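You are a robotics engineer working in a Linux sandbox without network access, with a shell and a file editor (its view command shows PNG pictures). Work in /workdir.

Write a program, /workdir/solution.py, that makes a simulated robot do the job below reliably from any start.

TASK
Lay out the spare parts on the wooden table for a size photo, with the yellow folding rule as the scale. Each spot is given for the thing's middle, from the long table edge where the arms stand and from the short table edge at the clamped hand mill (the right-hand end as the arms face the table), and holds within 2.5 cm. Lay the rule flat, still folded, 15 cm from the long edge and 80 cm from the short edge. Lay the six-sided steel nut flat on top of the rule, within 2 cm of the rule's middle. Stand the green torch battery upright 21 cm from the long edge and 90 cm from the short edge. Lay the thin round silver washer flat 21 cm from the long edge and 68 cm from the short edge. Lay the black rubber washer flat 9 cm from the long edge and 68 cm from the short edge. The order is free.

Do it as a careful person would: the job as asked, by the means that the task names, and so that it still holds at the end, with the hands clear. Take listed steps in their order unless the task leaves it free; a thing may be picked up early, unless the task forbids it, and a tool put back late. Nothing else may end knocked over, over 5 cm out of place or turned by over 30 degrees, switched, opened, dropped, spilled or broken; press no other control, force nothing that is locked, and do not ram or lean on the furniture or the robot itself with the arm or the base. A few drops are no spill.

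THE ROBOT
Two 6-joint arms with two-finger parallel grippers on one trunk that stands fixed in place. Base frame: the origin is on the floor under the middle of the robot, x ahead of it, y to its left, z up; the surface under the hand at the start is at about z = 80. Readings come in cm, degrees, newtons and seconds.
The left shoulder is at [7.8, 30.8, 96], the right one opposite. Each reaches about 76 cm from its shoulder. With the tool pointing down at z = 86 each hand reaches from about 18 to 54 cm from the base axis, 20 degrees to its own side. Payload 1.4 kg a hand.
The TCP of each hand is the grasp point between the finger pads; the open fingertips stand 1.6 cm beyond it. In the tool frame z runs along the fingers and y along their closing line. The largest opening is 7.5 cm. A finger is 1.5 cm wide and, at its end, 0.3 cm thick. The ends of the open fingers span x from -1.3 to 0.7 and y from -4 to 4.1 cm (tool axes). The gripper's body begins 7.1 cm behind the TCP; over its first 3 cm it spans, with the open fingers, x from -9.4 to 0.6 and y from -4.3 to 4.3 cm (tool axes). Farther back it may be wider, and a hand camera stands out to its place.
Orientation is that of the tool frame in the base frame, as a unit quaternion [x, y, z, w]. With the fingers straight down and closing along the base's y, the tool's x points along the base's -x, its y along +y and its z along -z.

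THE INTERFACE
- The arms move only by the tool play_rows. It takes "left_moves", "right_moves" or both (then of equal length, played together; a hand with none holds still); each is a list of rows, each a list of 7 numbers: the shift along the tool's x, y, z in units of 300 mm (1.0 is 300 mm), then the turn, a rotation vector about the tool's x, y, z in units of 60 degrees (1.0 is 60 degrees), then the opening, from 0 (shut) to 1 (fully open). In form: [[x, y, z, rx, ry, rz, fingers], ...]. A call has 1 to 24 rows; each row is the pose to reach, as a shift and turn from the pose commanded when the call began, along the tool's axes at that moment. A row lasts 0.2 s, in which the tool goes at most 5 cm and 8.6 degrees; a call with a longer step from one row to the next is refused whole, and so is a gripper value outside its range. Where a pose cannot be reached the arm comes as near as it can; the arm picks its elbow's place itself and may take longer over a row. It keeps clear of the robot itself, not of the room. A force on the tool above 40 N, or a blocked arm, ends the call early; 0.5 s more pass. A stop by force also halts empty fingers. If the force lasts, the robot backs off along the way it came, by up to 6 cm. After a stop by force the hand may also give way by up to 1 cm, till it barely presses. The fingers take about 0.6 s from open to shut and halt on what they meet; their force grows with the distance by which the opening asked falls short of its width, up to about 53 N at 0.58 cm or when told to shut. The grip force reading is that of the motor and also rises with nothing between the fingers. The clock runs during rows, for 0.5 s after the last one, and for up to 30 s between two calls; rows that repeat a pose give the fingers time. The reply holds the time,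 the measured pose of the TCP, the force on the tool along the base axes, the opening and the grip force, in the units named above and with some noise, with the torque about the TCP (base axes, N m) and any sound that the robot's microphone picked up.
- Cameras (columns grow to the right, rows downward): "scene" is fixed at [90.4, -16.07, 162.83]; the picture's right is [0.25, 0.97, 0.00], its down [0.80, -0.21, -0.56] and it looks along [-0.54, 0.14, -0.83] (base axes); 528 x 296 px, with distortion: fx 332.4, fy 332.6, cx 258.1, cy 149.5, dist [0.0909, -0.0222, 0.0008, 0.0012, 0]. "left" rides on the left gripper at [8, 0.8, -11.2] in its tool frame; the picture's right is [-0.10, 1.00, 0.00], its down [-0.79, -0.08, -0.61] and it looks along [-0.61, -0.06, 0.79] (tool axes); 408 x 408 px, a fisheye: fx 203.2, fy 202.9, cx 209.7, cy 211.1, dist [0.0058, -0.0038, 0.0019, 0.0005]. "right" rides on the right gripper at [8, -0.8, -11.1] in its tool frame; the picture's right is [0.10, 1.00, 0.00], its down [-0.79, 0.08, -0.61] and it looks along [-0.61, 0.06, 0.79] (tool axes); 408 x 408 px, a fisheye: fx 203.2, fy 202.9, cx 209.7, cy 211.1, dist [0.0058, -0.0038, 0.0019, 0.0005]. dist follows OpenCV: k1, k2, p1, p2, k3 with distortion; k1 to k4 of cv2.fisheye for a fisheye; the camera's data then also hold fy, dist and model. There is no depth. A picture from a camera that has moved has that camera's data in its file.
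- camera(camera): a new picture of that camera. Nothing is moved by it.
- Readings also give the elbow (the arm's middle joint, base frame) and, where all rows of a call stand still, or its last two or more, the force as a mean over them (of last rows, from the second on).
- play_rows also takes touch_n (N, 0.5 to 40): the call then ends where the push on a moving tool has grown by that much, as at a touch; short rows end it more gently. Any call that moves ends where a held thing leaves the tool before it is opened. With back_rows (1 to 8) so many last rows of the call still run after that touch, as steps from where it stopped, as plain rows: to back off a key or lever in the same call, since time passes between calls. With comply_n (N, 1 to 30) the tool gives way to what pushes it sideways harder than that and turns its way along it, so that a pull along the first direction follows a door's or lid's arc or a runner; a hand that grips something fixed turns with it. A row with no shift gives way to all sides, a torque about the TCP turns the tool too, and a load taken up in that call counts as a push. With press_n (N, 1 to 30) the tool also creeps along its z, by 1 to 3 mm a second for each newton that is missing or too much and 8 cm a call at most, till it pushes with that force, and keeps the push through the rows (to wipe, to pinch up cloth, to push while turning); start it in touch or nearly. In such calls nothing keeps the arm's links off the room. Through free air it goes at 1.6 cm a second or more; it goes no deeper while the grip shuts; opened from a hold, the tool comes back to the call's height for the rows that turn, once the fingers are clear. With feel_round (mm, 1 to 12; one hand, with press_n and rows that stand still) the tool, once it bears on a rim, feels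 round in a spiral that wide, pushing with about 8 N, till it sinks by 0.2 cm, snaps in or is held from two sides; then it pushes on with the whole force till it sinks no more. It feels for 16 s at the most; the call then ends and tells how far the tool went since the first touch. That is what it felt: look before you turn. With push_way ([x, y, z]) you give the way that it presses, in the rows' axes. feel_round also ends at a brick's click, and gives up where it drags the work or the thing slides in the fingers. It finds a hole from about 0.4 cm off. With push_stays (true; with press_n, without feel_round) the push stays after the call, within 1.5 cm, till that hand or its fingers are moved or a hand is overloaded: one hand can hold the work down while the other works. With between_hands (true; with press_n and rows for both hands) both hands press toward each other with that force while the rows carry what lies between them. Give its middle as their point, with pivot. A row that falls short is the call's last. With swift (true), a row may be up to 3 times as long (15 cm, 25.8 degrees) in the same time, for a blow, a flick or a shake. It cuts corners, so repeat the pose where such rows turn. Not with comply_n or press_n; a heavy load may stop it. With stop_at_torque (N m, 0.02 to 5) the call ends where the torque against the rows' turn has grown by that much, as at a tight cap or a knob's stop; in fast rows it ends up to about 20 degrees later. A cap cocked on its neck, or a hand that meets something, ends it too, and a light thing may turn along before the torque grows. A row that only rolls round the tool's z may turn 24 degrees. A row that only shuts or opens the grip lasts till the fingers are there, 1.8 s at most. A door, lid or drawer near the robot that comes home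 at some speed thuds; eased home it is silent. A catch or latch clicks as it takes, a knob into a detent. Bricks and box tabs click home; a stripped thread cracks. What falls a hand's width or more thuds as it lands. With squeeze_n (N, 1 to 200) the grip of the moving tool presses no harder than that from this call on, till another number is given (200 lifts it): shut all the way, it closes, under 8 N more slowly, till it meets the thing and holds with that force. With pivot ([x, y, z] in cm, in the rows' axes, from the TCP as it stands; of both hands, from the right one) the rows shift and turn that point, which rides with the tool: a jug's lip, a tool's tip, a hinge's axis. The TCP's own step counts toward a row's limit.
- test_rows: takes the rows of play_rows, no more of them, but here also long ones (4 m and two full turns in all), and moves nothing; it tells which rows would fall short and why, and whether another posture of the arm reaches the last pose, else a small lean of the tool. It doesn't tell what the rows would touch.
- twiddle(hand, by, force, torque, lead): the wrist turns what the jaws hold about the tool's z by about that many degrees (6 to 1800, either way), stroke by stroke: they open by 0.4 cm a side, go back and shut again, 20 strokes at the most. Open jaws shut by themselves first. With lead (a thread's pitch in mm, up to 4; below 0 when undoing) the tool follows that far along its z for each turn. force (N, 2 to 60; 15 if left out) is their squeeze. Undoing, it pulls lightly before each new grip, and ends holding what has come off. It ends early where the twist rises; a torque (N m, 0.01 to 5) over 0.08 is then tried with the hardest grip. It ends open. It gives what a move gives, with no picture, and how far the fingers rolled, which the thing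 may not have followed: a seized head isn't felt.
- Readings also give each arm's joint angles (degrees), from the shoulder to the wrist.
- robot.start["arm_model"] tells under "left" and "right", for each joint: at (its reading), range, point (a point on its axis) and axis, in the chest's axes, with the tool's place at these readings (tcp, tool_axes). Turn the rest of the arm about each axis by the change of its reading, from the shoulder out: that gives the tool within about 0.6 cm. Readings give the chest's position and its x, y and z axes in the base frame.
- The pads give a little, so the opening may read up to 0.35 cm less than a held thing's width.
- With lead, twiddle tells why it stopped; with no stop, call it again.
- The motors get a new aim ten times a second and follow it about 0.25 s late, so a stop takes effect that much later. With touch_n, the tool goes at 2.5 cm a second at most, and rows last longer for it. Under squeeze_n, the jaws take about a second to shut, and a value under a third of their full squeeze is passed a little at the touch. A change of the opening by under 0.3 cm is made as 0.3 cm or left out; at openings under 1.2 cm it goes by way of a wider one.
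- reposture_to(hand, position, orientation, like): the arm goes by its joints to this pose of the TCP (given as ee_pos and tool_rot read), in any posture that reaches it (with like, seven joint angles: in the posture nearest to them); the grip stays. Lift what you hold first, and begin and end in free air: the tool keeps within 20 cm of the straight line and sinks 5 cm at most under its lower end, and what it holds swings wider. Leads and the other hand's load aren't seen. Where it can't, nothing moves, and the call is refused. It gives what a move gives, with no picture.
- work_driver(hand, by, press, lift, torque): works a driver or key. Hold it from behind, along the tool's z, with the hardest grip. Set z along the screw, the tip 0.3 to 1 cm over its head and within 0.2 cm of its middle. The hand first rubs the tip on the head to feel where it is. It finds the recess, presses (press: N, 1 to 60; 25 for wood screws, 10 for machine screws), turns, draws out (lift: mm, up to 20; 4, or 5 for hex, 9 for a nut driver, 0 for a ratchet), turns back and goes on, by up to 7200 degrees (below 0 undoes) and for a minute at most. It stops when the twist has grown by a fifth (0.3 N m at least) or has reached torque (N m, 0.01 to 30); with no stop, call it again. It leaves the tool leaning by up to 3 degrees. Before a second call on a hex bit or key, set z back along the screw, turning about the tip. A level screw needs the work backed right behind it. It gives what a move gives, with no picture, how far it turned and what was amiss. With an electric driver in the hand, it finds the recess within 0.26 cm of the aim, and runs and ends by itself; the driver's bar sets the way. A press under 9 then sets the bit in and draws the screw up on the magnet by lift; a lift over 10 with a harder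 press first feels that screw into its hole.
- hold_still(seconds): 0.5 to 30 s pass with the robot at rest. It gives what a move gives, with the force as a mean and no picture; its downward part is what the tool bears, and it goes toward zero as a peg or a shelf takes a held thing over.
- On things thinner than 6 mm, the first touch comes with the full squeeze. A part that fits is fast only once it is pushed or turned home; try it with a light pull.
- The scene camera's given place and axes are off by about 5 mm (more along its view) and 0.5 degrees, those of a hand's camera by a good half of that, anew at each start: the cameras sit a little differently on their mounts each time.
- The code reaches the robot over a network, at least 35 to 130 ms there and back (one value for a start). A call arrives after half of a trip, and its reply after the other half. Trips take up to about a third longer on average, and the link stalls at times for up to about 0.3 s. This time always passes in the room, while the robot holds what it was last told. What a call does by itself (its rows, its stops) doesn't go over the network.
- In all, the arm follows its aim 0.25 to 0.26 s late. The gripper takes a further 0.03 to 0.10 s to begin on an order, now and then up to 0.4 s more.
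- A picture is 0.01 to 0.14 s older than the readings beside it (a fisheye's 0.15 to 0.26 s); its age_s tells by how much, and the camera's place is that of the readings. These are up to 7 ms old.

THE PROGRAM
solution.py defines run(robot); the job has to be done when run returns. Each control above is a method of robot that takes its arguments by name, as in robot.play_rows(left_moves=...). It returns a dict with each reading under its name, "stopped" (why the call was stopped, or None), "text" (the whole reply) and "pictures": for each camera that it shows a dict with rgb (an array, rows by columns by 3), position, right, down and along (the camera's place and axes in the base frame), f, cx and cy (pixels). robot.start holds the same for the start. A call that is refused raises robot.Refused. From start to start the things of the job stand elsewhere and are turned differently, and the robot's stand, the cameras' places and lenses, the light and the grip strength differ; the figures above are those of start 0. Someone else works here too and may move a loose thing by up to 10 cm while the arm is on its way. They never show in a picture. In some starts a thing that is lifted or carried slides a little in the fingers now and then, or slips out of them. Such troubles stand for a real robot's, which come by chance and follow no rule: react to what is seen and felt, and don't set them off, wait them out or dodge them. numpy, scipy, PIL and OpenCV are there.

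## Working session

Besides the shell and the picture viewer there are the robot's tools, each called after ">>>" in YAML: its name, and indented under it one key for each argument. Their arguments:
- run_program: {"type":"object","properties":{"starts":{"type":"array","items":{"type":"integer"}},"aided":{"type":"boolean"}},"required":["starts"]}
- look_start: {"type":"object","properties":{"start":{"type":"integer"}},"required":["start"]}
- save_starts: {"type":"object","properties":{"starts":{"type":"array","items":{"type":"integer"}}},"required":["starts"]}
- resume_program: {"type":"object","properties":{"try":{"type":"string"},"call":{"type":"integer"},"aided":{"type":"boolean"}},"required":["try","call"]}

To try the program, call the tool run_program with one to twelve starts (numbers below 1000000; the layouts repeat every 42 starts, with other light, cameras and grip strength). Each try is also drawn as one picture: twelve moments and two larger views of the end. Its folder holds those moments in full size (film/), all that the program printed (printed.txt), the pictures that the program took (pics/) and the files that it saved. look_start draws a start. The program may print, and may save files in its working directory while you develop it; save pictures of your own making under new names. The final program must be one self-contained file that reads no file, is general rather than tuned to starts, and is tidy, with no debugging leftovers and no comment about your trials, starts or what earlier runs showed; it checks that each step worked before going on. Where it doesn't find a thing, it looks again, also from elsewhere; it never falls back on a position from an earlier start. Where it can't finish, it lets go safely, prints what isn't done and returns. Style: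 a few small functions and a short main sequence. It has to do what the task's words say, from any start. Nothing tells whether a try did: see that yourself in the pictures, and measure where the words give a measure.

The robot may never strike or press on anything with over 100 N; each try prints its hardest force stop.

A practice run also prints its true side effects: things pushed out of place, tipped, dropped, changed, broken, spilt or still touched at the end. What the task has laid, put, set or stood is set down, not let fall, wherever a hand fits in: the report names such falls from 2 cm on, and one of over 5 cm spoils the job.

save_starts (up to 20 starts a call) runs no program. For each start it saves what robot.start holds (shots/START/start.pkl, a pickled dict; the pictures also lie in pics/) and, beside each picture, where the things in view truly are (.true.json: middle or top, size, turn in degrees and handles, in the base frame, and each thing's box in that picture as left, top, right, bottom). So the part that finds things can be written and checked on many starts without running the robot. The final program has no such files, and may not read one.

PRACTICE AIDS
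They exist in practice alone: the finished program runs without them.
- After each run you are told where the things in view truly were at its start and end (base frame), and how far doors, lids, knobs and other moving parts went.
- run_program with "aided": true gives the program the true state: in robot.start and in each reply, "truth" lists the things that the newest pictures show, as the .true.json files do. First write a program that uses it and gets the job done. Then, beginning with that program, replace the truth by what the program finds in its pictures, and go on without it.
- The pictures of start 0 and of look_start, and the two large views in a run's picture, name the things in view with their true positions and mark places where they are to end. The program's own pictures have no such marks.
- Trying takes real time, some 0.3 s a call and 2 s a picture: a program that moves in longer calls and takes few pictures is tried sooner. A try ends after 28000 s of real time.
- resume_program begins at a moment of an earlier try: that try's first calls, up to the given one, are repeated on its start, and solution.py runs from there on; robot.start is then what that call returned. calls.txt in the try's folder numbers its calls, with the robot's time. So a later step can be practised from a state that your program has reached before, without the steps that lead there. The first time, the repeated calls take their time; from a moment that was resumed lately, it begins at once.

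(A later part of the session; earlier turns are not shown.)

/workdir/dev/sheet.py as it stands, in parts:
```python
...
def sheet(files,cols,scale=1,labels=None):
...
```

View /workdir/v/a.png

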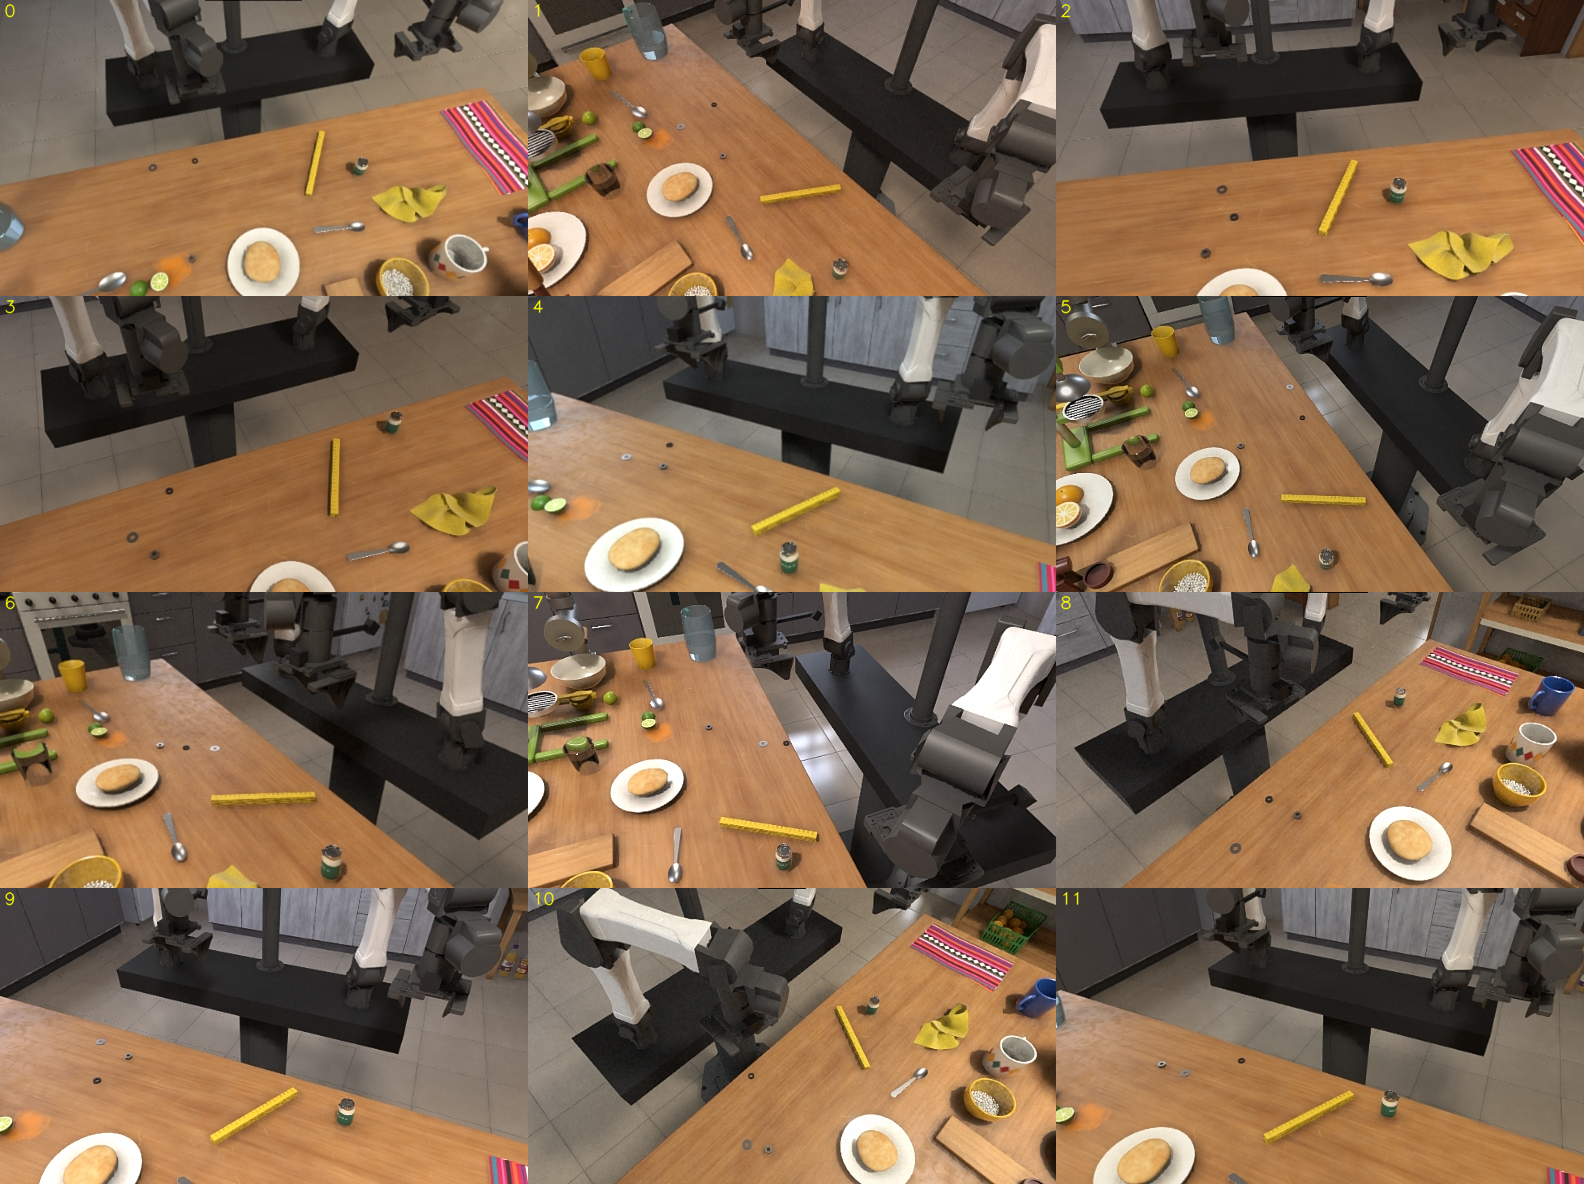

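View /workdir/v/c.png

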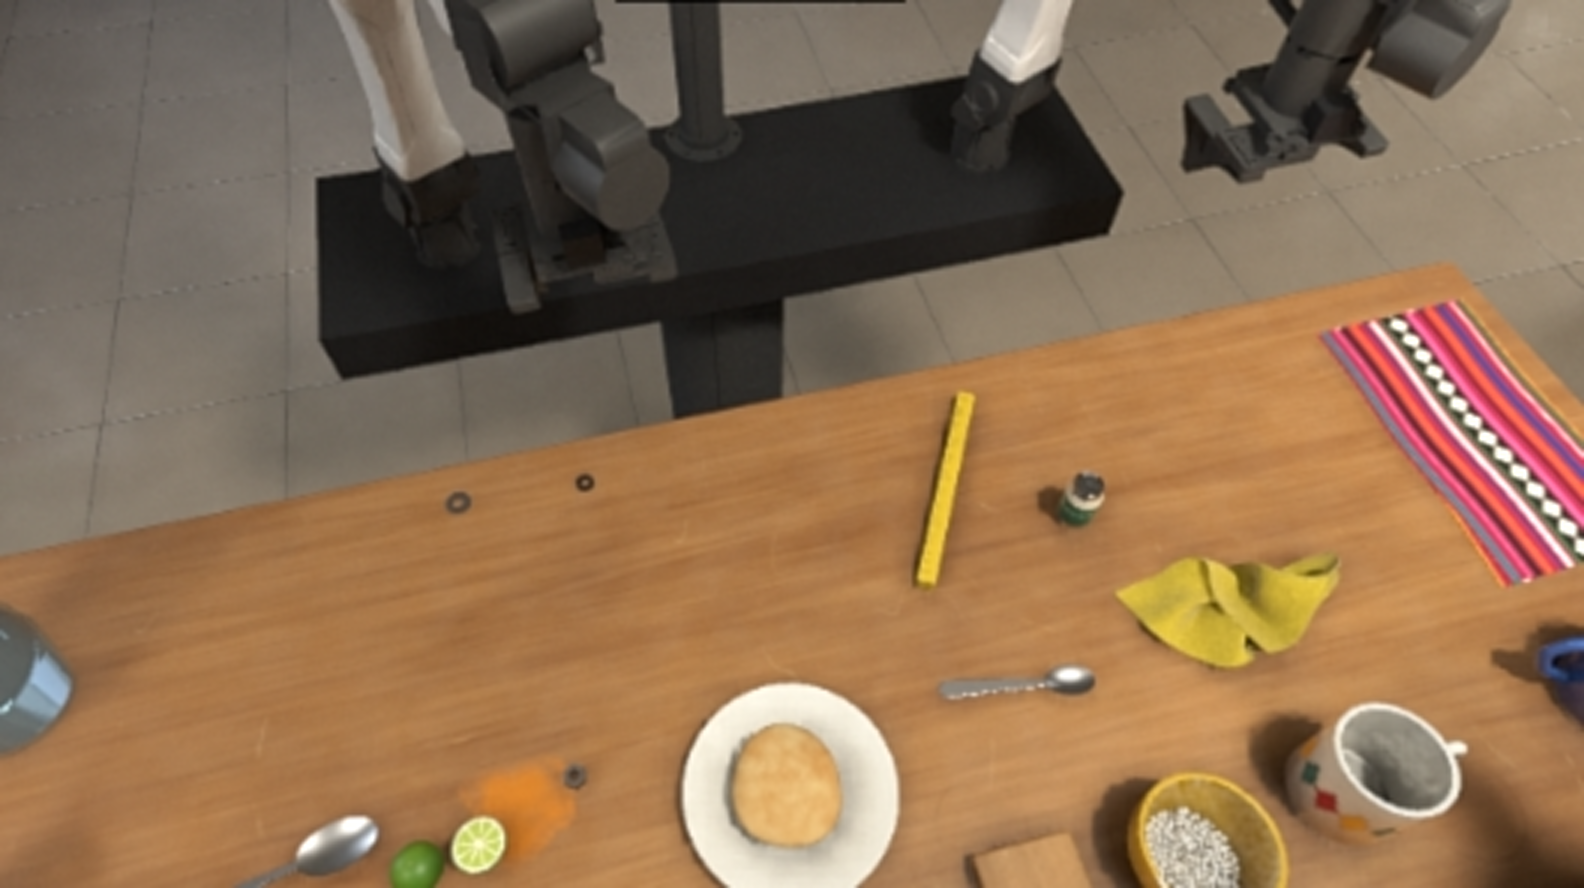

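View /workdir/v/d.png

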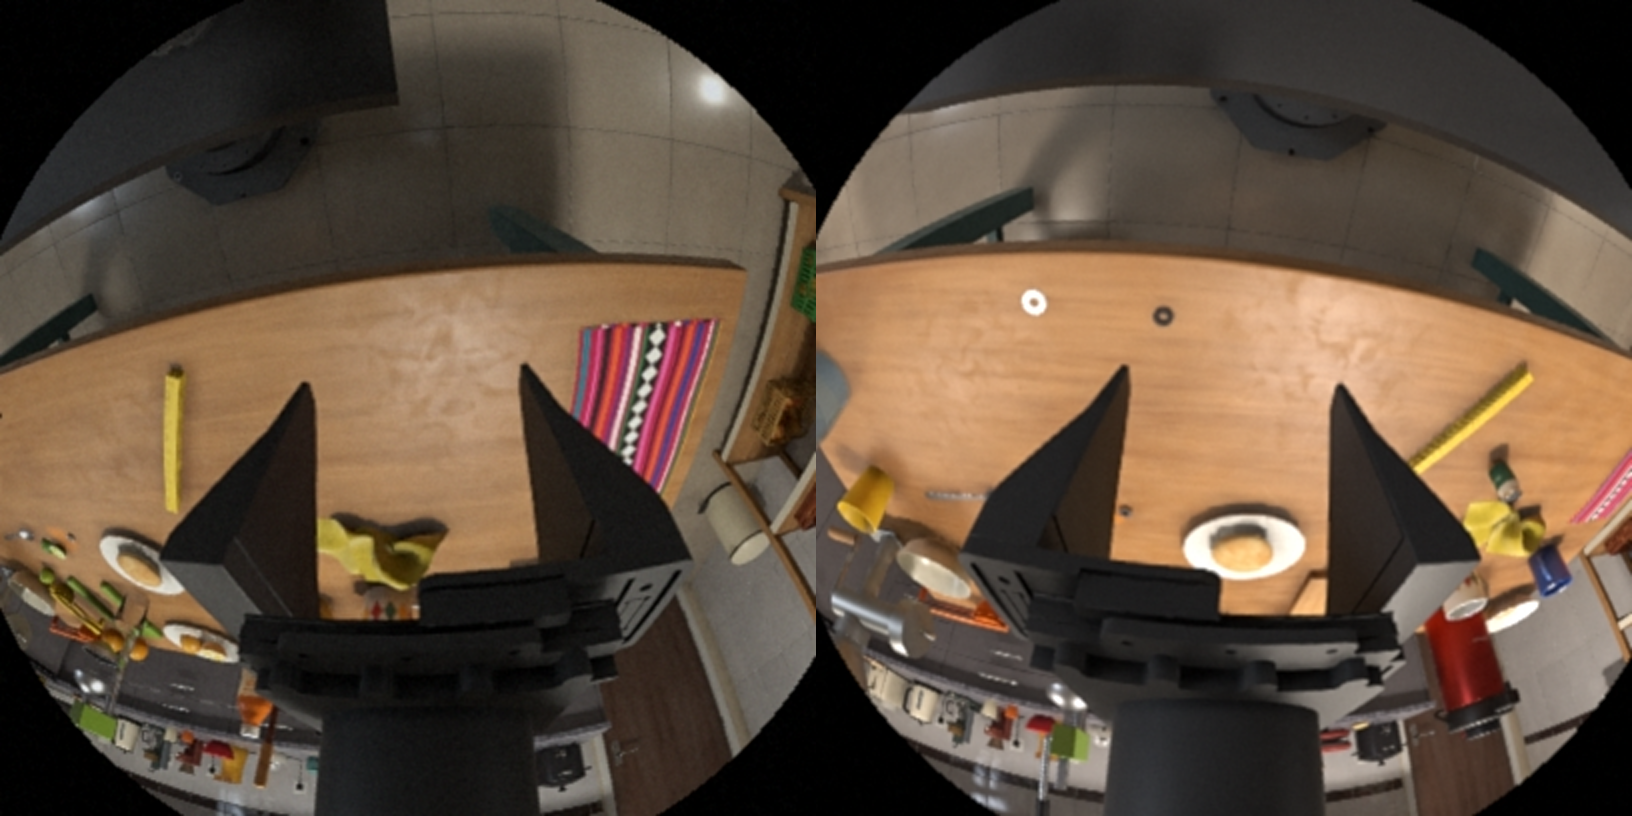

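```bash
cd /workdir/dev; cat > cam.py <<'E'
import numpy as np, cv2, json, pickle
from scipy.spatial.transform import Rotation as Rot
def axes(p): 
    R=np.array([p['right'],p['down'],p['along']],float).T
    u,_,vt=np.linalg.svd(R); return u@vt
def proj_cam(p,X):
    X=np.asarray(X,float); d=p['dist']
    if p['model']=='fisheye':
        r=np.hypot(X[...,0],X[...,1])+1e-12; th=np.arctan2(r,X[...,2]); t2=th*th
        s=th*(1+t2*(d[0]+t2*(d[1]+t2*(d[2]+t2*d[3]))))/r
        x,y=X[...,0]*s,X[...,1]*s
    else:
        a,b=X[...,0]/X[...,2],X[...,1]/X[...,2]; r2=a*a+b*b
        k=1+r2*(d[0]+r2*(d[1]+r2*d[4]))
        x=a*k+2*d[2]*a*b+d[3]*(r2+2*a*a); y=b*k+d[2]*(r2+2*b*b)+2*d[3]*a*b
    return np.stack([p['f']*x+p['cx'],p['fy']*y+p['cy']],-1)
def proj(p,P,R=None,c=None):
    R=axes(p) if R is None else R; c=np.array(p['position']) if c is None else c
    return proj_cam(p,(np.asarray(P,float)-c)@R)
def truth(s):
    T={}
    for c in ['scene','left','right']:
        for t in json.load(open(f'/workdir/shots/{s}/pics/000_{c}.true.json'))['things']: T.setdefault(t['name'],t)
    return T
def start(s): return pickle.load(open(f'/workdir/shots/{s}/start.pkl','rb'))
def overlay(p,T,R=None,c=None,k=2):
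    im=cv2.resize(p['rgb'][...,::-1].copy(),None,fx=k,fy=k,interpolation=cv2.INTER_CUBIC)
    tx,ty,_=T['work table']['centre']
    cs=np.array([[tx-42.5,ty-80,80],[tx-42.5,ty+80,80],[tx+42.5,ty+80,80],[tx+42.5,ty-80,80]])
    for i in range(4):
        P=np.linspace(cs[i],cs[(i+1)%4],80)
        for q in proj(p,P,R,c): cv2.circle(im,tuple(((q+.5)*k-.5).round().astype(int)),1,(0,255,0),-1)
    for n in ['large nut','steel washer','tap washer','torch battery','folding rule']:
        q=proj(p,T[n]['centre'],R,c); cv2.drawMarker(im,tuple(((q+.5)*k-.5).round().astype(int)),(255,0,0),0,8)
    return im
E
python3 -c "
from cam import *; from sheet import *
ims=[overlay(start(s)['pictures'][c],truth(s),k=1) for s in range(6) for c in ['right','left']]
cv2.imwrite('../v/a.png',sheet(ims,4))
for s in range(32):
    d=start(s)
    out=[]
    for c in ['scene','right']:
        for t in json.load(open(f'/workdir/shots/{s}/pics/000_{c}.true.json'))['things']:
            if t['name'] in('steel washer','tap washer') and 'box' in t:
                b=t['box']; out.append((c[0],np.round(np.array([b[0]+b[2],b[1]+b[3]])/2-proj(d['pictures'][c],t['centre']),1).tolist()))
    print(s,out, d['pictures']['scene']['f'], d['pictures']['right']['f'])
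"
```

```text
0 [('s', [-0.0, 0.3]), ('s', [-0.2, 0.7]), ('r', [-10.7, -6.6]), ('r', [-9.8, -6.6])] 332.4 203.2
1 [('s', [-1.4, -0.8]), ('r', [3.4, -7.5]), ('r', [1.3, -5.3])] 354.7 203.2
2 [('s', [-0.7, 0.4]), ('s', [0.3, 0.3]), ('r', [-0.4, 1.7])] 391.9 203.2
3 [('s', [-1.1, 0.6]), ('s', [-1.6, -0.1]), ('r', [5.5, 2.5])] 391.9 203.2
4 [('s', [2.9, -2.4]), ('s', [3.0, -2.6]), ('r', [-8.3, 1.0]), ('r', [-11.8, -1.4])] 391.9 203.2
5 [('s', [4.0, -1.0]), ('s', [4.4, -1.2]), ('r', [-12.1, -7.1]), ('r', [-12.8, -5.4])] 337.9 203.2
6 [('s', [-4.1, -0.7]), ('s', [-4.3, -0.6]), ('r', [0.4, -1.8])] 386.7 203.2
7 [('s', [2.0, 1.8]), ('s', [1.3, 1.8]), ('r', [6.6, -0.0]), ('r', [8.1, 0.4])] 391.9 203.2
8 [('s', [-1.4, 0.1]), ('s', [-2.2, 0.0]), ('r', [13.7, 8.6]), ('r', [13.4, 9.2])] 337.8 203.2
9 [('s', [-0.1, 0.1]), ('s', [0.0, 0.3]), ('r', [5.7, -2.0])] 391.9 203.2
10 [('s', [0.1, 4.5]), ('s', [0.1, 2.9]), ('r', [0.5, 3.3])] 320.1 203.2
11 [('s', [1.3, 1.0]), ('s', [1.2, 0.8]), ('r', [1.6, 4.2]), ('r', [0.7, 2.2])] 391.9 203.2
12 [('s', [-3.4, -0.2]), ('s', [-4.3, -0.4]), ('r', [5.9, -9.8])] 391.9 203.2
13 [('s', [2.3, 2.5]), ('s', [2.3, 1.5]), ('r', [-9.2, -7.1]), ('r', [-7.0, -6.8])] 391.9 203.2
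14 [('s', [-1.9, 3.2]), ('s', [-1.6, 2.7]), ('r', [5.5, 4.8])] 391.9 203.2
15 [('s', [-1.0, 0.6]), ('s', [-0.5, 0.7]), ('r', [-3.1, 7.6]), ('r', [-6.1, 5.0])] 391.9 203.2
16 [('s', [-4.0, 0.8]), ('s', [-3.8, 0.8]), ('r', [2.0, 2.2]), ('r', [1.2, 2.5])] 391.9 203.2
17 [('s', [-0.4, 0.5]), ('s', [-0.2, 0.3]), ('r', [4.7, -0.5]), ('r', [4.8, 0.8])] 331.6 203.2
18 [('s', [-5.6, -0.6]), ('s', [-6.2, -0.5])] 391.9 203.2
19 [('s', [-1.1, 1.8]), ('s', [-0.8, 1.8]), ('r', [-3.9, -4.4])] 391.9 203.2
20 [('s', [1.1, -0.2]), ('s', [1.6, -0.3]), ('r', [2.1, -0.9])] 391.9 203.2
21 [('s', [-1.7, 2.9]), ('s', [-1.8, 2.9]), ('r', [5.8, -3.9]), ('r', [4.8, 4.1])] 387.7 203.2
22 [('s', [-0.0, 0.2]), ('s', [-0.2, -0.1]), ('r', [5.3, -4.4])] 391.9 203.2
23 [('s', [-1.7, -2.5]), ('s', [-0.8, -2.1]), ('r', [3.7, 7.8])] 391.9 203.2
24 [('s', [3.6, -0.4]), ('s', [3.1, -0.9]), ('r', [1.6, 8.4]), ('r', [3.5, 0.6])] 391.9 203.2
25 [('s', [0.4, -2.5]), ('s', [0.2, -1.9]), ('r', [11.8, 4.4]), ('r', [11.5, 8.8])] 375.0 203.2
26 [('s', [0.9, 0.8]), ('s', [1.1, 0.7]), ('r', [0.8, -1.5]), ('r', [1.6, -2.2])] 391.9 203.2
27 [('s', [-2.6, -1.6]), ('s', [-3.2, -1.7]), ('r', [-6.6, 4.3]), ('r', [-6.5, 3.1])] 391.9 203.2
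28 [('s', [-2.7, 4.4]), ('s', [-2.2, 4.1]), ('r', [5.4, 1.7]), ('r', [7.1, 1.7])] 391.9 203.2
29 [('s', [2.2, 0.2]), ('s', [2.0, 0.1]), ('r', [1.2, 1.5])] 391.9 203.2
30 [('s', [3.4, -1.0]), ('s', [3.7, -1.5]), ('r', [-3.3, -0.3])] 391.9 203.2
31 [('s', [0.6, -0.4]), ('s', [0.1, -0.7]), ('r', [12.0, 3.4]), ('r', [12.3, 3.2])] 327.6 203.2
```

View /workdir/v/a.png

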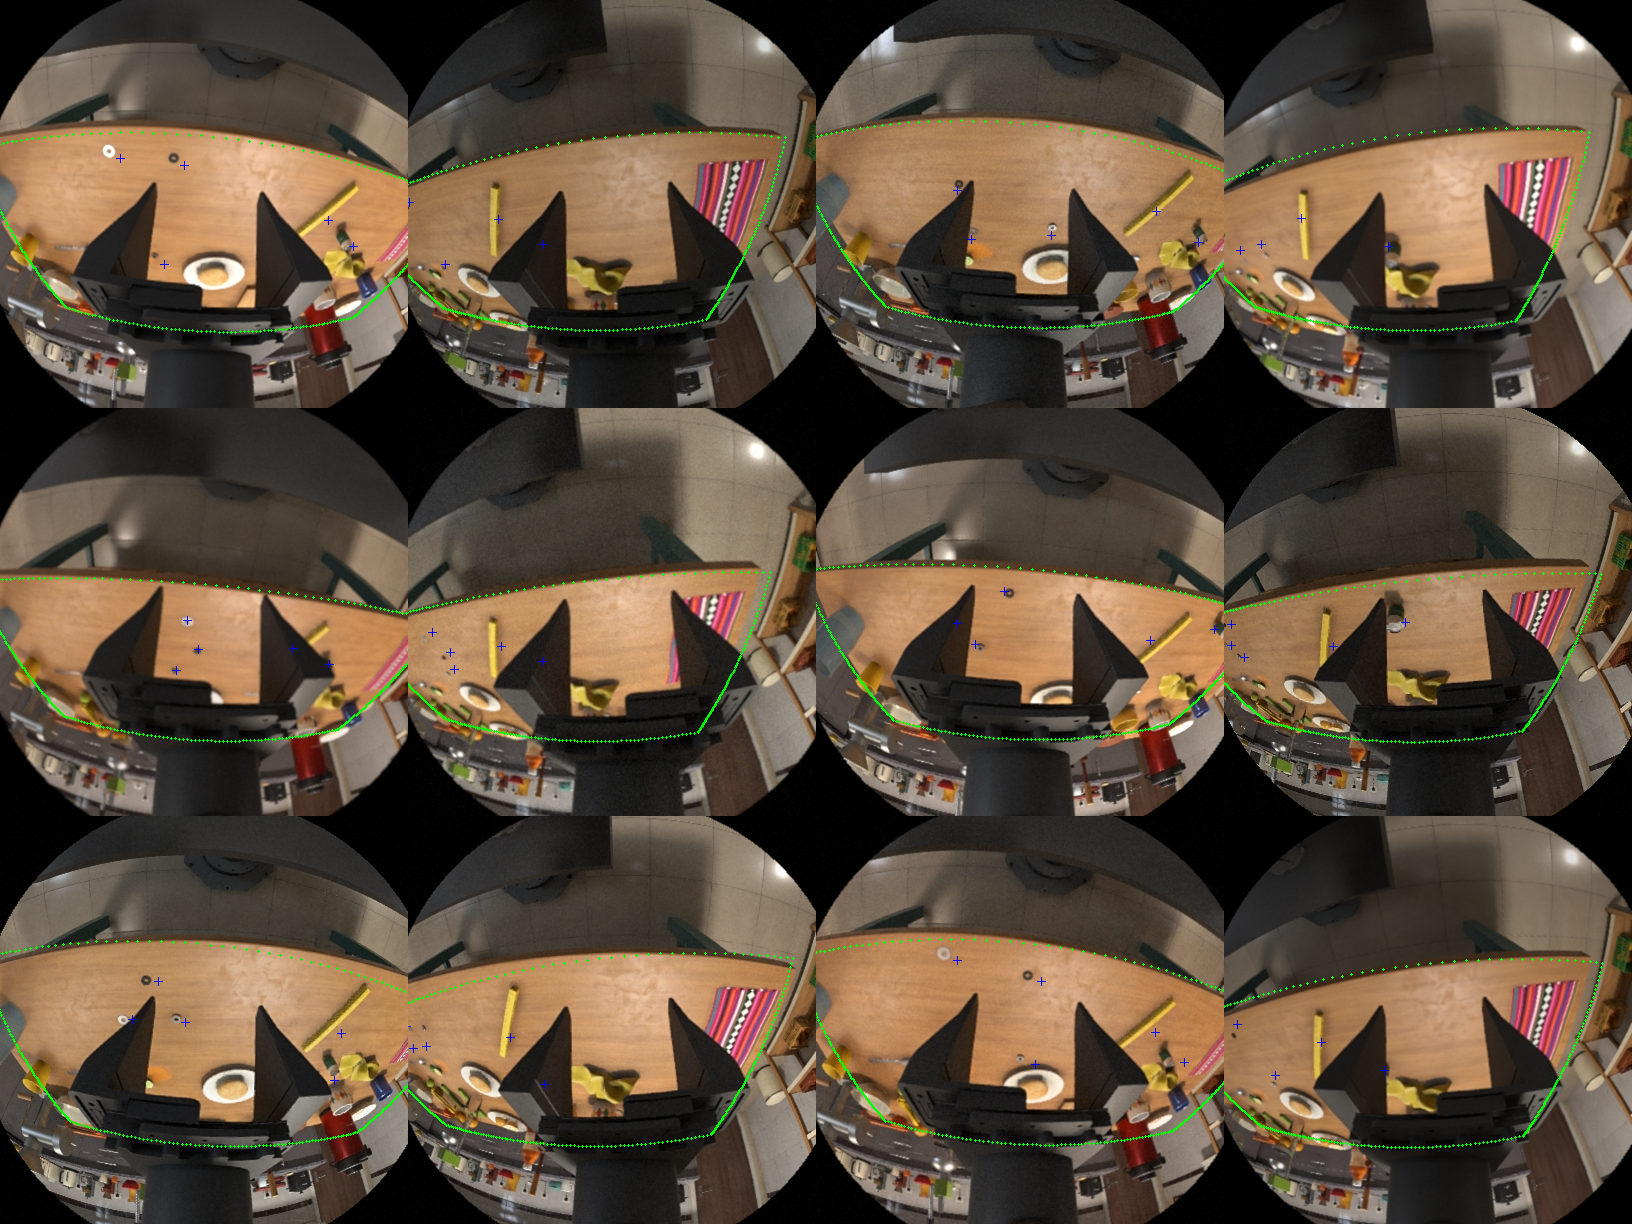

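```bash
cd /workdir; cat > dev/exp_base.py <<'E'
import numpy as np, pickle, time, os
from scipy.spatial.transform import Rotation as Rot
LOG=[]
def log(tag,r,**kw):
    LOG.append((tag,dict(r),kw))
def dump():
    pickle.dump(LOG,open('log.pkl','wb'))
def frame(yaw,pitch,roll=0):
    return (Rot.from_euler('z',yaw,degrees=True)*Rot.from_euler('y',-pitch,degrees=True)*Rot.from_euler('x',roll,degrees=True)).as_matrix()@np.diag([-1.,1,-1])
class Arm:
    def __init__(s,robot,side):
        s.robot,s.side=robot,side; s.read(robot.start); s.cp,s.cR=s.p.copy(),s.R.copy(); s.g=1.0
    def read(s,r):
        s.r=r; s.p=np.array(r[s.side+'_ee_pos'],float); s.R=Rot.from_quat(r[s.side+'_tool_rot']).as_matrix()
    def go(s,p=None,R=None,g=None,step=3.0,hold=0,tag='',**kw):
        p=s.cp if p is None else np.array(p,float); R=s.cR if R is None else R
        if g is not None: s.g=g
        d=s.cR.T@(p-s.cp); w=Rot.from_matrix(s.cR.T@R).as_rotvec(degrees=True)
        n=int(max(1,np.ceil(np.linalg.norm(d)/step),np.ceil(np.linalg.norm(w)/7)))
        n=min(n,24-hold)
        rows=[list(d*k/n/30)+list(w*k/n/60)+[s.g] for k in range(1,n+1)]
        rows+= [rows[-1]]*hold
        t=time.time()
        r=s.robot.play_rows(**{s.side+'_moves':[[float(v) for v in x] for x in rows]},**kw)
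        s.cp,s.cR=p,R; s.read(r)
        e=Rot.from_matrix(s.R@R.T).as_rotvec(degrees=True)
        print(tag,'cmd',p.round(2),'err',(s.p-p).round(2),e.round(2),'F',r[s.side+'_wrist_force'],'op',r[s.side+'_opening'],r[s.side+'_finger_force'],'stop',r['stopped'],'pics',list(r.get('pictures',{})),'t',r['clock'],round(time.time()-t,1))
        log(tag,r,cp=p.copy(),cR=R.copy(),side=s.side)
        return r
    def snap(s,tag='',cam=None):
        r=s.robot.camera(camera=cam or s.side); log('snap '+tag,r,side=s.side); return r
def things(r): 
    return {t['name']:t for t in r['truth']}
E
cat > dev/exp1.py <<'E'
def run(robot):
    log('start',robot.start)
    print(os.getcwd(),os.listdir('.'))
    print(type(robot.start['truth']), str(robot.start['truth'])[:600])
    a=Arm(robot,'right')
    try:
        r=a.go(tag='still'); print(r['text']); print(r.keys())
        r=a.snap(); print(r['text']); print(r.keys())
        a.go([45,-20,95],frame(10,0),tag='a')
        a.go(tag='still',hold=3)
        a.go([45,-20,88],tag='b')
        a.go([45,-20,85],g=0.45,tag='b')
        a.go([45,-20,84],tag='b')
        a.go([45.3,-20,84],tag='b')
        a.go([45.6,-20,84],tag='b')
        a.go([45.3,-20,84],tag='b')
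        a.go([45.,-20,84],tag='b')
        a.go([45.,-20.3,84],tag='b')
        a.go([45.,-20.6,84],tag='b')
        a.go([45.,-20.3,84],tag='b')
        r=a.go([45,-20,80],step=0.3,touch_n=4,tag='touch'); print(r['text'])
        a.snap()
        r=a.go(tag='still',hold=3); print(r['text'])
        a.go(a.cp+[0,0,5],tag='up')
    finally:
        dump()
E
cat dev/exp_base.py dev/exp1.py > solution.py
```

```text
(no output)
```

>>> run_program:
  starts: [0]
  aided: true

```text
start 0: the program ran to its end; ended at 18 s after 18 calls; force stops 0; side effects: none; picture: runs/003_start0/film.png
truly, at the start (base frame, cm): folding rule middle [45.0, 13.0, 80.1], turned 150.0 degrees; work table middle [72.5, -3.0, 40.0], turned 90.0 degrees; large nut middle [63.4, -25.5, 80.4], turned -153.0 degrees; torch battery middle [50.8, 23.6, 83.0], turned 37.0 degrees; steel washer middle [34.8, -32.8, 80.1], turned -127.0 degrees; tap washer middle [35.6, -20.8, 80.2], turned 118.0 degrees; striped table cloth middle [50.9, 64.8, 80.1], its own corners [[66.3, 56.7, 80.1], [66.1, 57.5, 80.3], [36.3, 57.2, 80.2], [36.2, 57.4, 80.1]], 54% lying open; last rule leg middle [45.0, 13.0, 81.5], turned to 0.0 degrees (shut 0.0, open 180.0); fourth rule leg middle [45.0, 13.0, 81.2], turned to 0.0 degrees (shut 0.0, open 180.0); third rule leg middle [45.0, 13.0, 80.8], turned to -0.0 degrees (shut 0.0, open 180.0); second rule leg middle [45.0, 13.0, 80.5], turned to -0.0 degrees (shut 0.0, open 180.0); yellow dishcloth middle [63.3, 33.9, 81.9], its own corners [[59.0, 23.9, 80.1], [66.6, 33.8, 80.1], [62.3, 43.8, 80.1], [68.2, 32.0, 83.5]], 37% lying open
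truly, at the end (base frame, cm): folding rule middle [45.0, 13.0, 80.1], turned 150.0 degrees; work table middle [72.5, -3.0, 40.0], turned 90.0 degrees; large nut middle [63.4, -25.5, 80.4], turned -153.0 degrees; torch battery middle [50.8, 23.6, 83.0], turned 37.0 degrees; steel washer middle [34.8, -32.8, 80.1], turned -127.0 degrees; tap washer middle [35.6, -20.8, 80.2], turned 118.0 degrees; half lime middle [67.0, -33.0, 80.9], turned 90.0 degrees; flat bread roll middle [68.9, -9.3, 82.3]; bread plate middle [69.0, -9.0, 80.9], turned 90.0 degrees; half lime middle [67.0, -38.0, 80.9], turned 90.0 degrees; last rule leg middle [45.0, 13.0, 81.5], turned to 0.0 degrees (shut 0.0, open 180.0); fourth rule leg middle [45.0, 13.0, 81.2], turned to 0.0 degrees (shut 0.0, open 180.0); third rule leg middle [45.0, 13.0, 80.8], turned to -0.0 degrees (shut 0.0, open 180.0); second rule leg middle [45.0, 13.0, 80.5], turned to -0.0 degrees (shut 0.0, open 180.0); spoon middle [65.0, -50.0, 80.3], turned -170.0 degrees; striped table cloth middle [50.9, 64.8, 80.1], its own corners [[66.3, 56.7, 80.1], [66.1, 57.5, 80.3], [36.3, 57.2, 80.2], [36.2, 57.4, 80.1]], 54% lying open
truly, parts that move: last rule leg turns from 0 (shut) to 180 (open) degrees: 0 at the start, 0 to 0 on the way, 0 at the end; fourth rule leg turns from 0 (shut) to 180 (open) degrees: 0 at the start, 0 to 0 on the way, 0 at the end; third rule leg turns from 0 (shut) to 180 (open) degrees: -0 at the start, -0 to -0 on the way, -0 at the end; second rule leg turns from 0 (shut) to 180 (open) degrees: -0 at the start, -0 to -0 on the way, -0 at the end
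68 -0.13] F [4.5, 2.1, 0.2] op 3.34 0.0 stop None pics [] t 12.9 1.4
b cmd [ 45.  -20.3  84. ] err [-0.05 -0.04 -0.34] [-0.17  0.68 -0.13] F [3.5, 0.7, -1.8] op 3.34 0.1 stop None pics [] t 13.8 1.3
touch cmd [ 45. -20.  80.] err [-0.04 -0.22  3.1 ] [-0.02  0.23 -0.02] F [-2.5, -1.1, -0.9] op 3.34 0.0 stop stopped in row 6 (right hand): the force on the tool changed by as much as was asked; the commanded pose now lies on the row's line, as far along as the tool got pics [] t 15.6 3.3
clock: 15.6
left_ee_pos: [28.6, 42.73, 101.54]
left_tool_rot: [-0.002, 1.0, 0.004, -0.001]
left_wrist_force: [0.2, -0.5, 0.7]
left_torque: [0.01, 0.01, -0.01]
left_opening: 7.49
left_finger_force: 0.0
left_joint angles: [-25.0, 6.1, 0.0, 90.2, 83.6, 90.5, -24.8]
left_elbow: [10.3, 32.03, 122.3]
right_ee_pos: [44.96, -20.22, 83.1]
right_tool_rot: [-0.087, 0.996, 0.0, -0.002]
right_wrist_force: [-2.5, -1.1, -0.9]
right_torque: [-0.01, -0.02, 0.03]
right_opening: 3.34
right_finger_force: 0.0
right_joint angles: [13.6, 44.8, 0.0, 76.6, 58.8, 90.0, 3.6]
right_elbow: [26.0, -25.11, 114.69]
right joints allow a turn about the tool's z of: [110.0, -120.0]
chest position: [-0.01, -0.01, 96.0]
chest axes: [[1.0, 0.0, 0.0], [0.0, 1.0, 0.0], [0.0, 0.0, 1.0]]
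stopped in row 6 (right hand): the force on the tool changed by as much as was asked; the commanded pose now lies on the row's line, as far along as the tool got
still cmd [ 45. -20.  80.] err [-0.04 -0.21  3.1 ] [-0.02  0.23  0.1 ] F [0.2, -1.0, -0.9] op 3.34 0.0 stop None pics [] t 17.2 2.4
clock: 17.2
left_ee_pos: [28.6, 42.73, 101.54]
left_tool_rot: [-0.002, 1.0, 0.004, -0.001]
left_wrist_force: [0.7, 0.6, 0.7]
left_mean force: [0.17, -0.13, 0.01]
left_torque: [-0.01, -0.03, 0.01]
left_opening: 7.49
left_finger_force: 0.0
left_joint angles: [-25.0, 6.1, 0.0, 90.2, 83.6, 90.5, -24.8]
left_elbow: [10.3, 32.03, 122.3]
right_ee_pos: [44.96, -20.21, 83.1]
right_tool_rot: [-0.088, 0.996, 0.0, -0.002]
right_wrist_force: [0.2, -1.0, -0.9]
right_mean force: [0.32, -0.06, -0.33]
right_torque: [0.01, 0.01, 0.01]
right_opening: 3.34
right_finger_force: 0.0
right_joint angles: [13.7, 44.7, 0.0, 76.6, 58.8, 90.0, 3.6]
right_elbow: [26.01, -25.09, 114.79]
right joints allow a turn about the tool's z of: [110.0, -120.0]
chest position: [-0.01, -0.01, 96.0]
chest axes: [[1.0, 0.0, 0.0], [0.0, 1.0, 0.0], [0.0, 0.0, 1.0]]
up cmd [ 45. -20.  85.] err [-0.05 -0.21  2.37] [-0.19  0.9   0.1 ] F [0.0, -0.3, -1.7] op 3.34 0.1 stop None pics [] t 18.2 3.1
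```

```bash
cd /workdir; ls -R runs/003_start0 | head -40; cat runs/003_start0/calls.txt | head -5 | cut -c1-300; grep -v '^left\|^chest\|^right_' runs/003_start0/printed.txt | cut -c1-420 | head -30
```

```text
runs/003_start0:
calls.txt
film
film.png
log.pkl
pics
printed.txt
solution.py

runs/003_start0/film:
00_0s.png
01_0s.png
02_6s.png
03_6s.png
04_6s.png
05_11s.png
06_11s.png
07_17s.png
08_17s.png
09_17s.png
10_18s.png
11_18s.png

runs/003_start0/pics:
000_left.json
000_left.png
000_right.json
000_right.png
000_scene.json
000_scene.png
002_right.json
002_right.png
018_right.json
018_right.png
1 0.8 s play_rows
2 1.1 s camera
3 3.2 s play_rows
4 4.6 s play_rows
5 5.8 s play_rows
/workdir/runs/003_start0 ['.link', 'solution.py', 'printed.txt', 'pics']
<class 'list'> [{'name': 'folding rule', 'centre': [45.0, 13.0, 80.1], 'size': [22.0, 1.6, 0.3], 'yaw': 150.0, 'tilt': 0, 'foot_top_z': [80.0, 80.3]}, {'name': 'work table', 'centre': [72.5, -3.0, 40.0], 'size': [160.0, 85.0, 80.0], 'yaw': 90.0, 'tilt': 0, 'foot_top_z': [0.0, 80.0]}, {'name': 'large nut', 'centre': [63.4, -25.5, 80.4], 'size': [2.0, 1.7, 0.8], 'yaw': -153.0, 'tilt': 0, 'foot_top_z': [80.0, 80.8]}, {'
still cmd [ 28.56 -16.84 101.7 ] err [-0.01 -0.01  0.  ] [0. 0. 0.] F [0.5, 0.9, 0.5] op 7.49 0.0 stop None pics [] t 0.8 1.3
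clock: 0.8
right joints allow a turn about the tool's z of: [90.0, -150.0]
dict_keys(['stopped', 'text', 'clock', 'left_ee_pos', 'left_tool_rot', 'left_wrist_force', 'left_mean force', 'left_torque', 'left_opening', 'left_finger_force', 'left_joint angles', 'left_elbow', 'right_ee_pos', 'right_tool_rot', 'right_wrist_force', 'right_mean force', 'right_torque', 'right_opening', 'right_finger_force', 'right_joint angles', 'right_elbow', "right joints allow a turn about the tool's z of", 'ches
taken
dict_keys(['stopped', 'text', 'taken', 'truth', 'pictures'])
a cmd [ 45. -20.  95.] err [-0.24  0.06  0.22] [ 0.13 -0.22 -0.24] F [-8.7, -1.5, -3.2] op 7.49 0.0 stop None pics [] t 3.2 3.8
still cmd [ 45. -20.  95.] err [-0.21  0.07  0.22] [ 0.14 -0.33 -0.24] F [-5.6, -0.2, -0.9] op 7.49 0.2 stop None pics [] t 4.6 2.3
b cmd [ 45. -20.  88.] err [0.04 0.23 0.62] [ 0.17 -0.68 -0.24] F [-2.6, -0.7, -0.1] op 7.49 0.0 stop None pics [] t 5.8 2.0
b cmd [ 45. -20.  85.] err [0.09 0.16 0.62] [ 0.17 -0.68 -0.02] F [-0.8, 0.0, 0.9] op 3.34 0.0 stop None pics [] t 7.1 2.9
b cmd [ 45. -20.  84.] err [0.12 0.16 0.65] [ 0.16 -0.56 -0.02] F [1.0, 0.4, 1.5] op 3.34 0.1 stop None pics [] t 7.9 1.6
b cmd [ 45.3 -20.   84. ] err [-0.23  0.13  0.28] [ 0.    0.   -0.02] F [-9.3, -1.0, -0.4] op 3.34 0.1 stop None pics [] t 8.8 1.2
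b cmd [ 45.6 -20.   84. ] err [-0.04  0.17  0.25] [ 0.14 -0.33 -0.13] F [-4.9, -0.8, 0.0] op 3.34 0.1 stop None pics [] t 9.6 1.4
b cmd [ 45.3 -20.   84. ] err [0.21 0.15 0.2 ] [ 0.14 -0.33 -0.13] F [2.1, 1.0, 1.2] op 3.34 0.0 stop None pics [] t 10.4 1.5
b cmd [ 45. -20.  84.] err [-0.09  0.04 -0.22] [-0.16  0.56 -0.02] F [4.0, 1.5, -0.2] op 3.34 0.1 stop None pics [] t 11.2 1.4
b cmd [ 45.  -20.3  84. ] err [-0.11  0.21 -0.34] [-0.17  0.68 -0.02] F [4.0, 1.9, -0.8] op 3.34 0.1 stop None pics [] t 12.1 2.1
b cmd [ 45.  -20.6  84. ] err [-0.06  0.21 -0.33] [-0.17  0.68 -0.13] F [4.5, 2.1, 0.2] op 3.34 0.0 stop None pics [] t 12.9 1.4
b cmd [ 45.  -20.3  84. ] err [-0.05 -0.04 -0.34] [-0.17  0.68 -0.13] F [3.5, 0.7, -1.8] op 3.34 0.1 stop None pics [] t 13.8 1.3
touch cmd [ 45. -20.  80.] err [-0.04 -0.22  3.1 ] [-0.02  0.23 -0.02] F [-2.5, -1.1, -0.9] op 3.34 0.0 stop stopped in row 6 (right hand): the force on the tool changed by as much as was asked; the commanded pose now lies on the row's line, as far along as the tool got pics [] t 15.6 3.3
clock: 15.6
right joints allow a turn about the tool's z of: [110.0, -120.0]
stopped in row 6 (right hand): the force on the tool changed by as much as was asked; the commanded pose now lies on the row's line, as far along as the tool got
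still cmd [ 45. -20.  80.] err [-0.04 -0.21  3.1 ] [-0.02  0.23  0.1 ] F [0.2, -1.0, -0.9] op 3.34 0.0 stop None pics [] t 17.2 2.4
clock: 17.2
right joints allow a turn about the tool's z of: [110.0, -120.0]
up cmd [ 45. -20.  85.] err [-0.05 -0.21  2.37] [-0.19  0.9   0.1 ] F [0.0, -0.3, -1.7] op 3.34 0.1 stop None pics [] t 18.2 3.1
```

```bash
cd /workdir/dev; python3 -c "
from cam import *; from sheet import *
L=pickle.load(open('../runs/003_start0/log.pkl','rb'))
s=[l for l in L if l[0].startswith('snap')]
print(s[1][1]['taken'], s[1][1]['text'], [ (t['name'],t.get('box')) for t in s[1][1]['truth']])
p=s[1][1]['pictures']['right']; print({k:v for k,v in p.items() if k!='rgb'})
im=p['rgb']
g=cv2.cvtColor(im,cv2.COLOR_RGB2GRAY).astype(np.float32)
l=np.log(g+10); h=cv2.GaussianBlur(l,(0,0),0.8)-cv2.GaussianBlur(l,(0,0),4)
h=np.clip(128+h*2500,0,255).astype(np.uint8)
cv2.imwrite('../v/a.png',sheet([im[...,::-1].copy(),cv2.cvtColor(h,8)],2,2))
"
```

```text
 taken [('folding rule', None), ('work table', None), ('large nut', None), ('torch battery', None), ('steel washer', None), ('tap washer', None), ('half lime', None), ('flat bread roll', None), ('bread plate', None), ('half lime', None), ('last rule leg', None), ('fourth rule leg', None), ('third rule leg', None), ('second rule leg', None), ('spoon', None), ('drinking glass', None)]
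{'position': array([ 37.26, -22.45,  94.3 ]), 'right': array([-2.692e-01,  9.631e-01,  1.000e-04]), 'down': array([0.7643, 0.2136, 0.6086]), 'along': array([ 0.586 ,  0.1639, -0.7935]), 'f': 203.2, 'cx': 209.7, 'cy': 211.1, 'fy': 202.9, 'dist': array([ 0.0058, -0.0038,  0.0019,  0.0005]), 'model': 'fisheye', 'age_s': 0.194}
```

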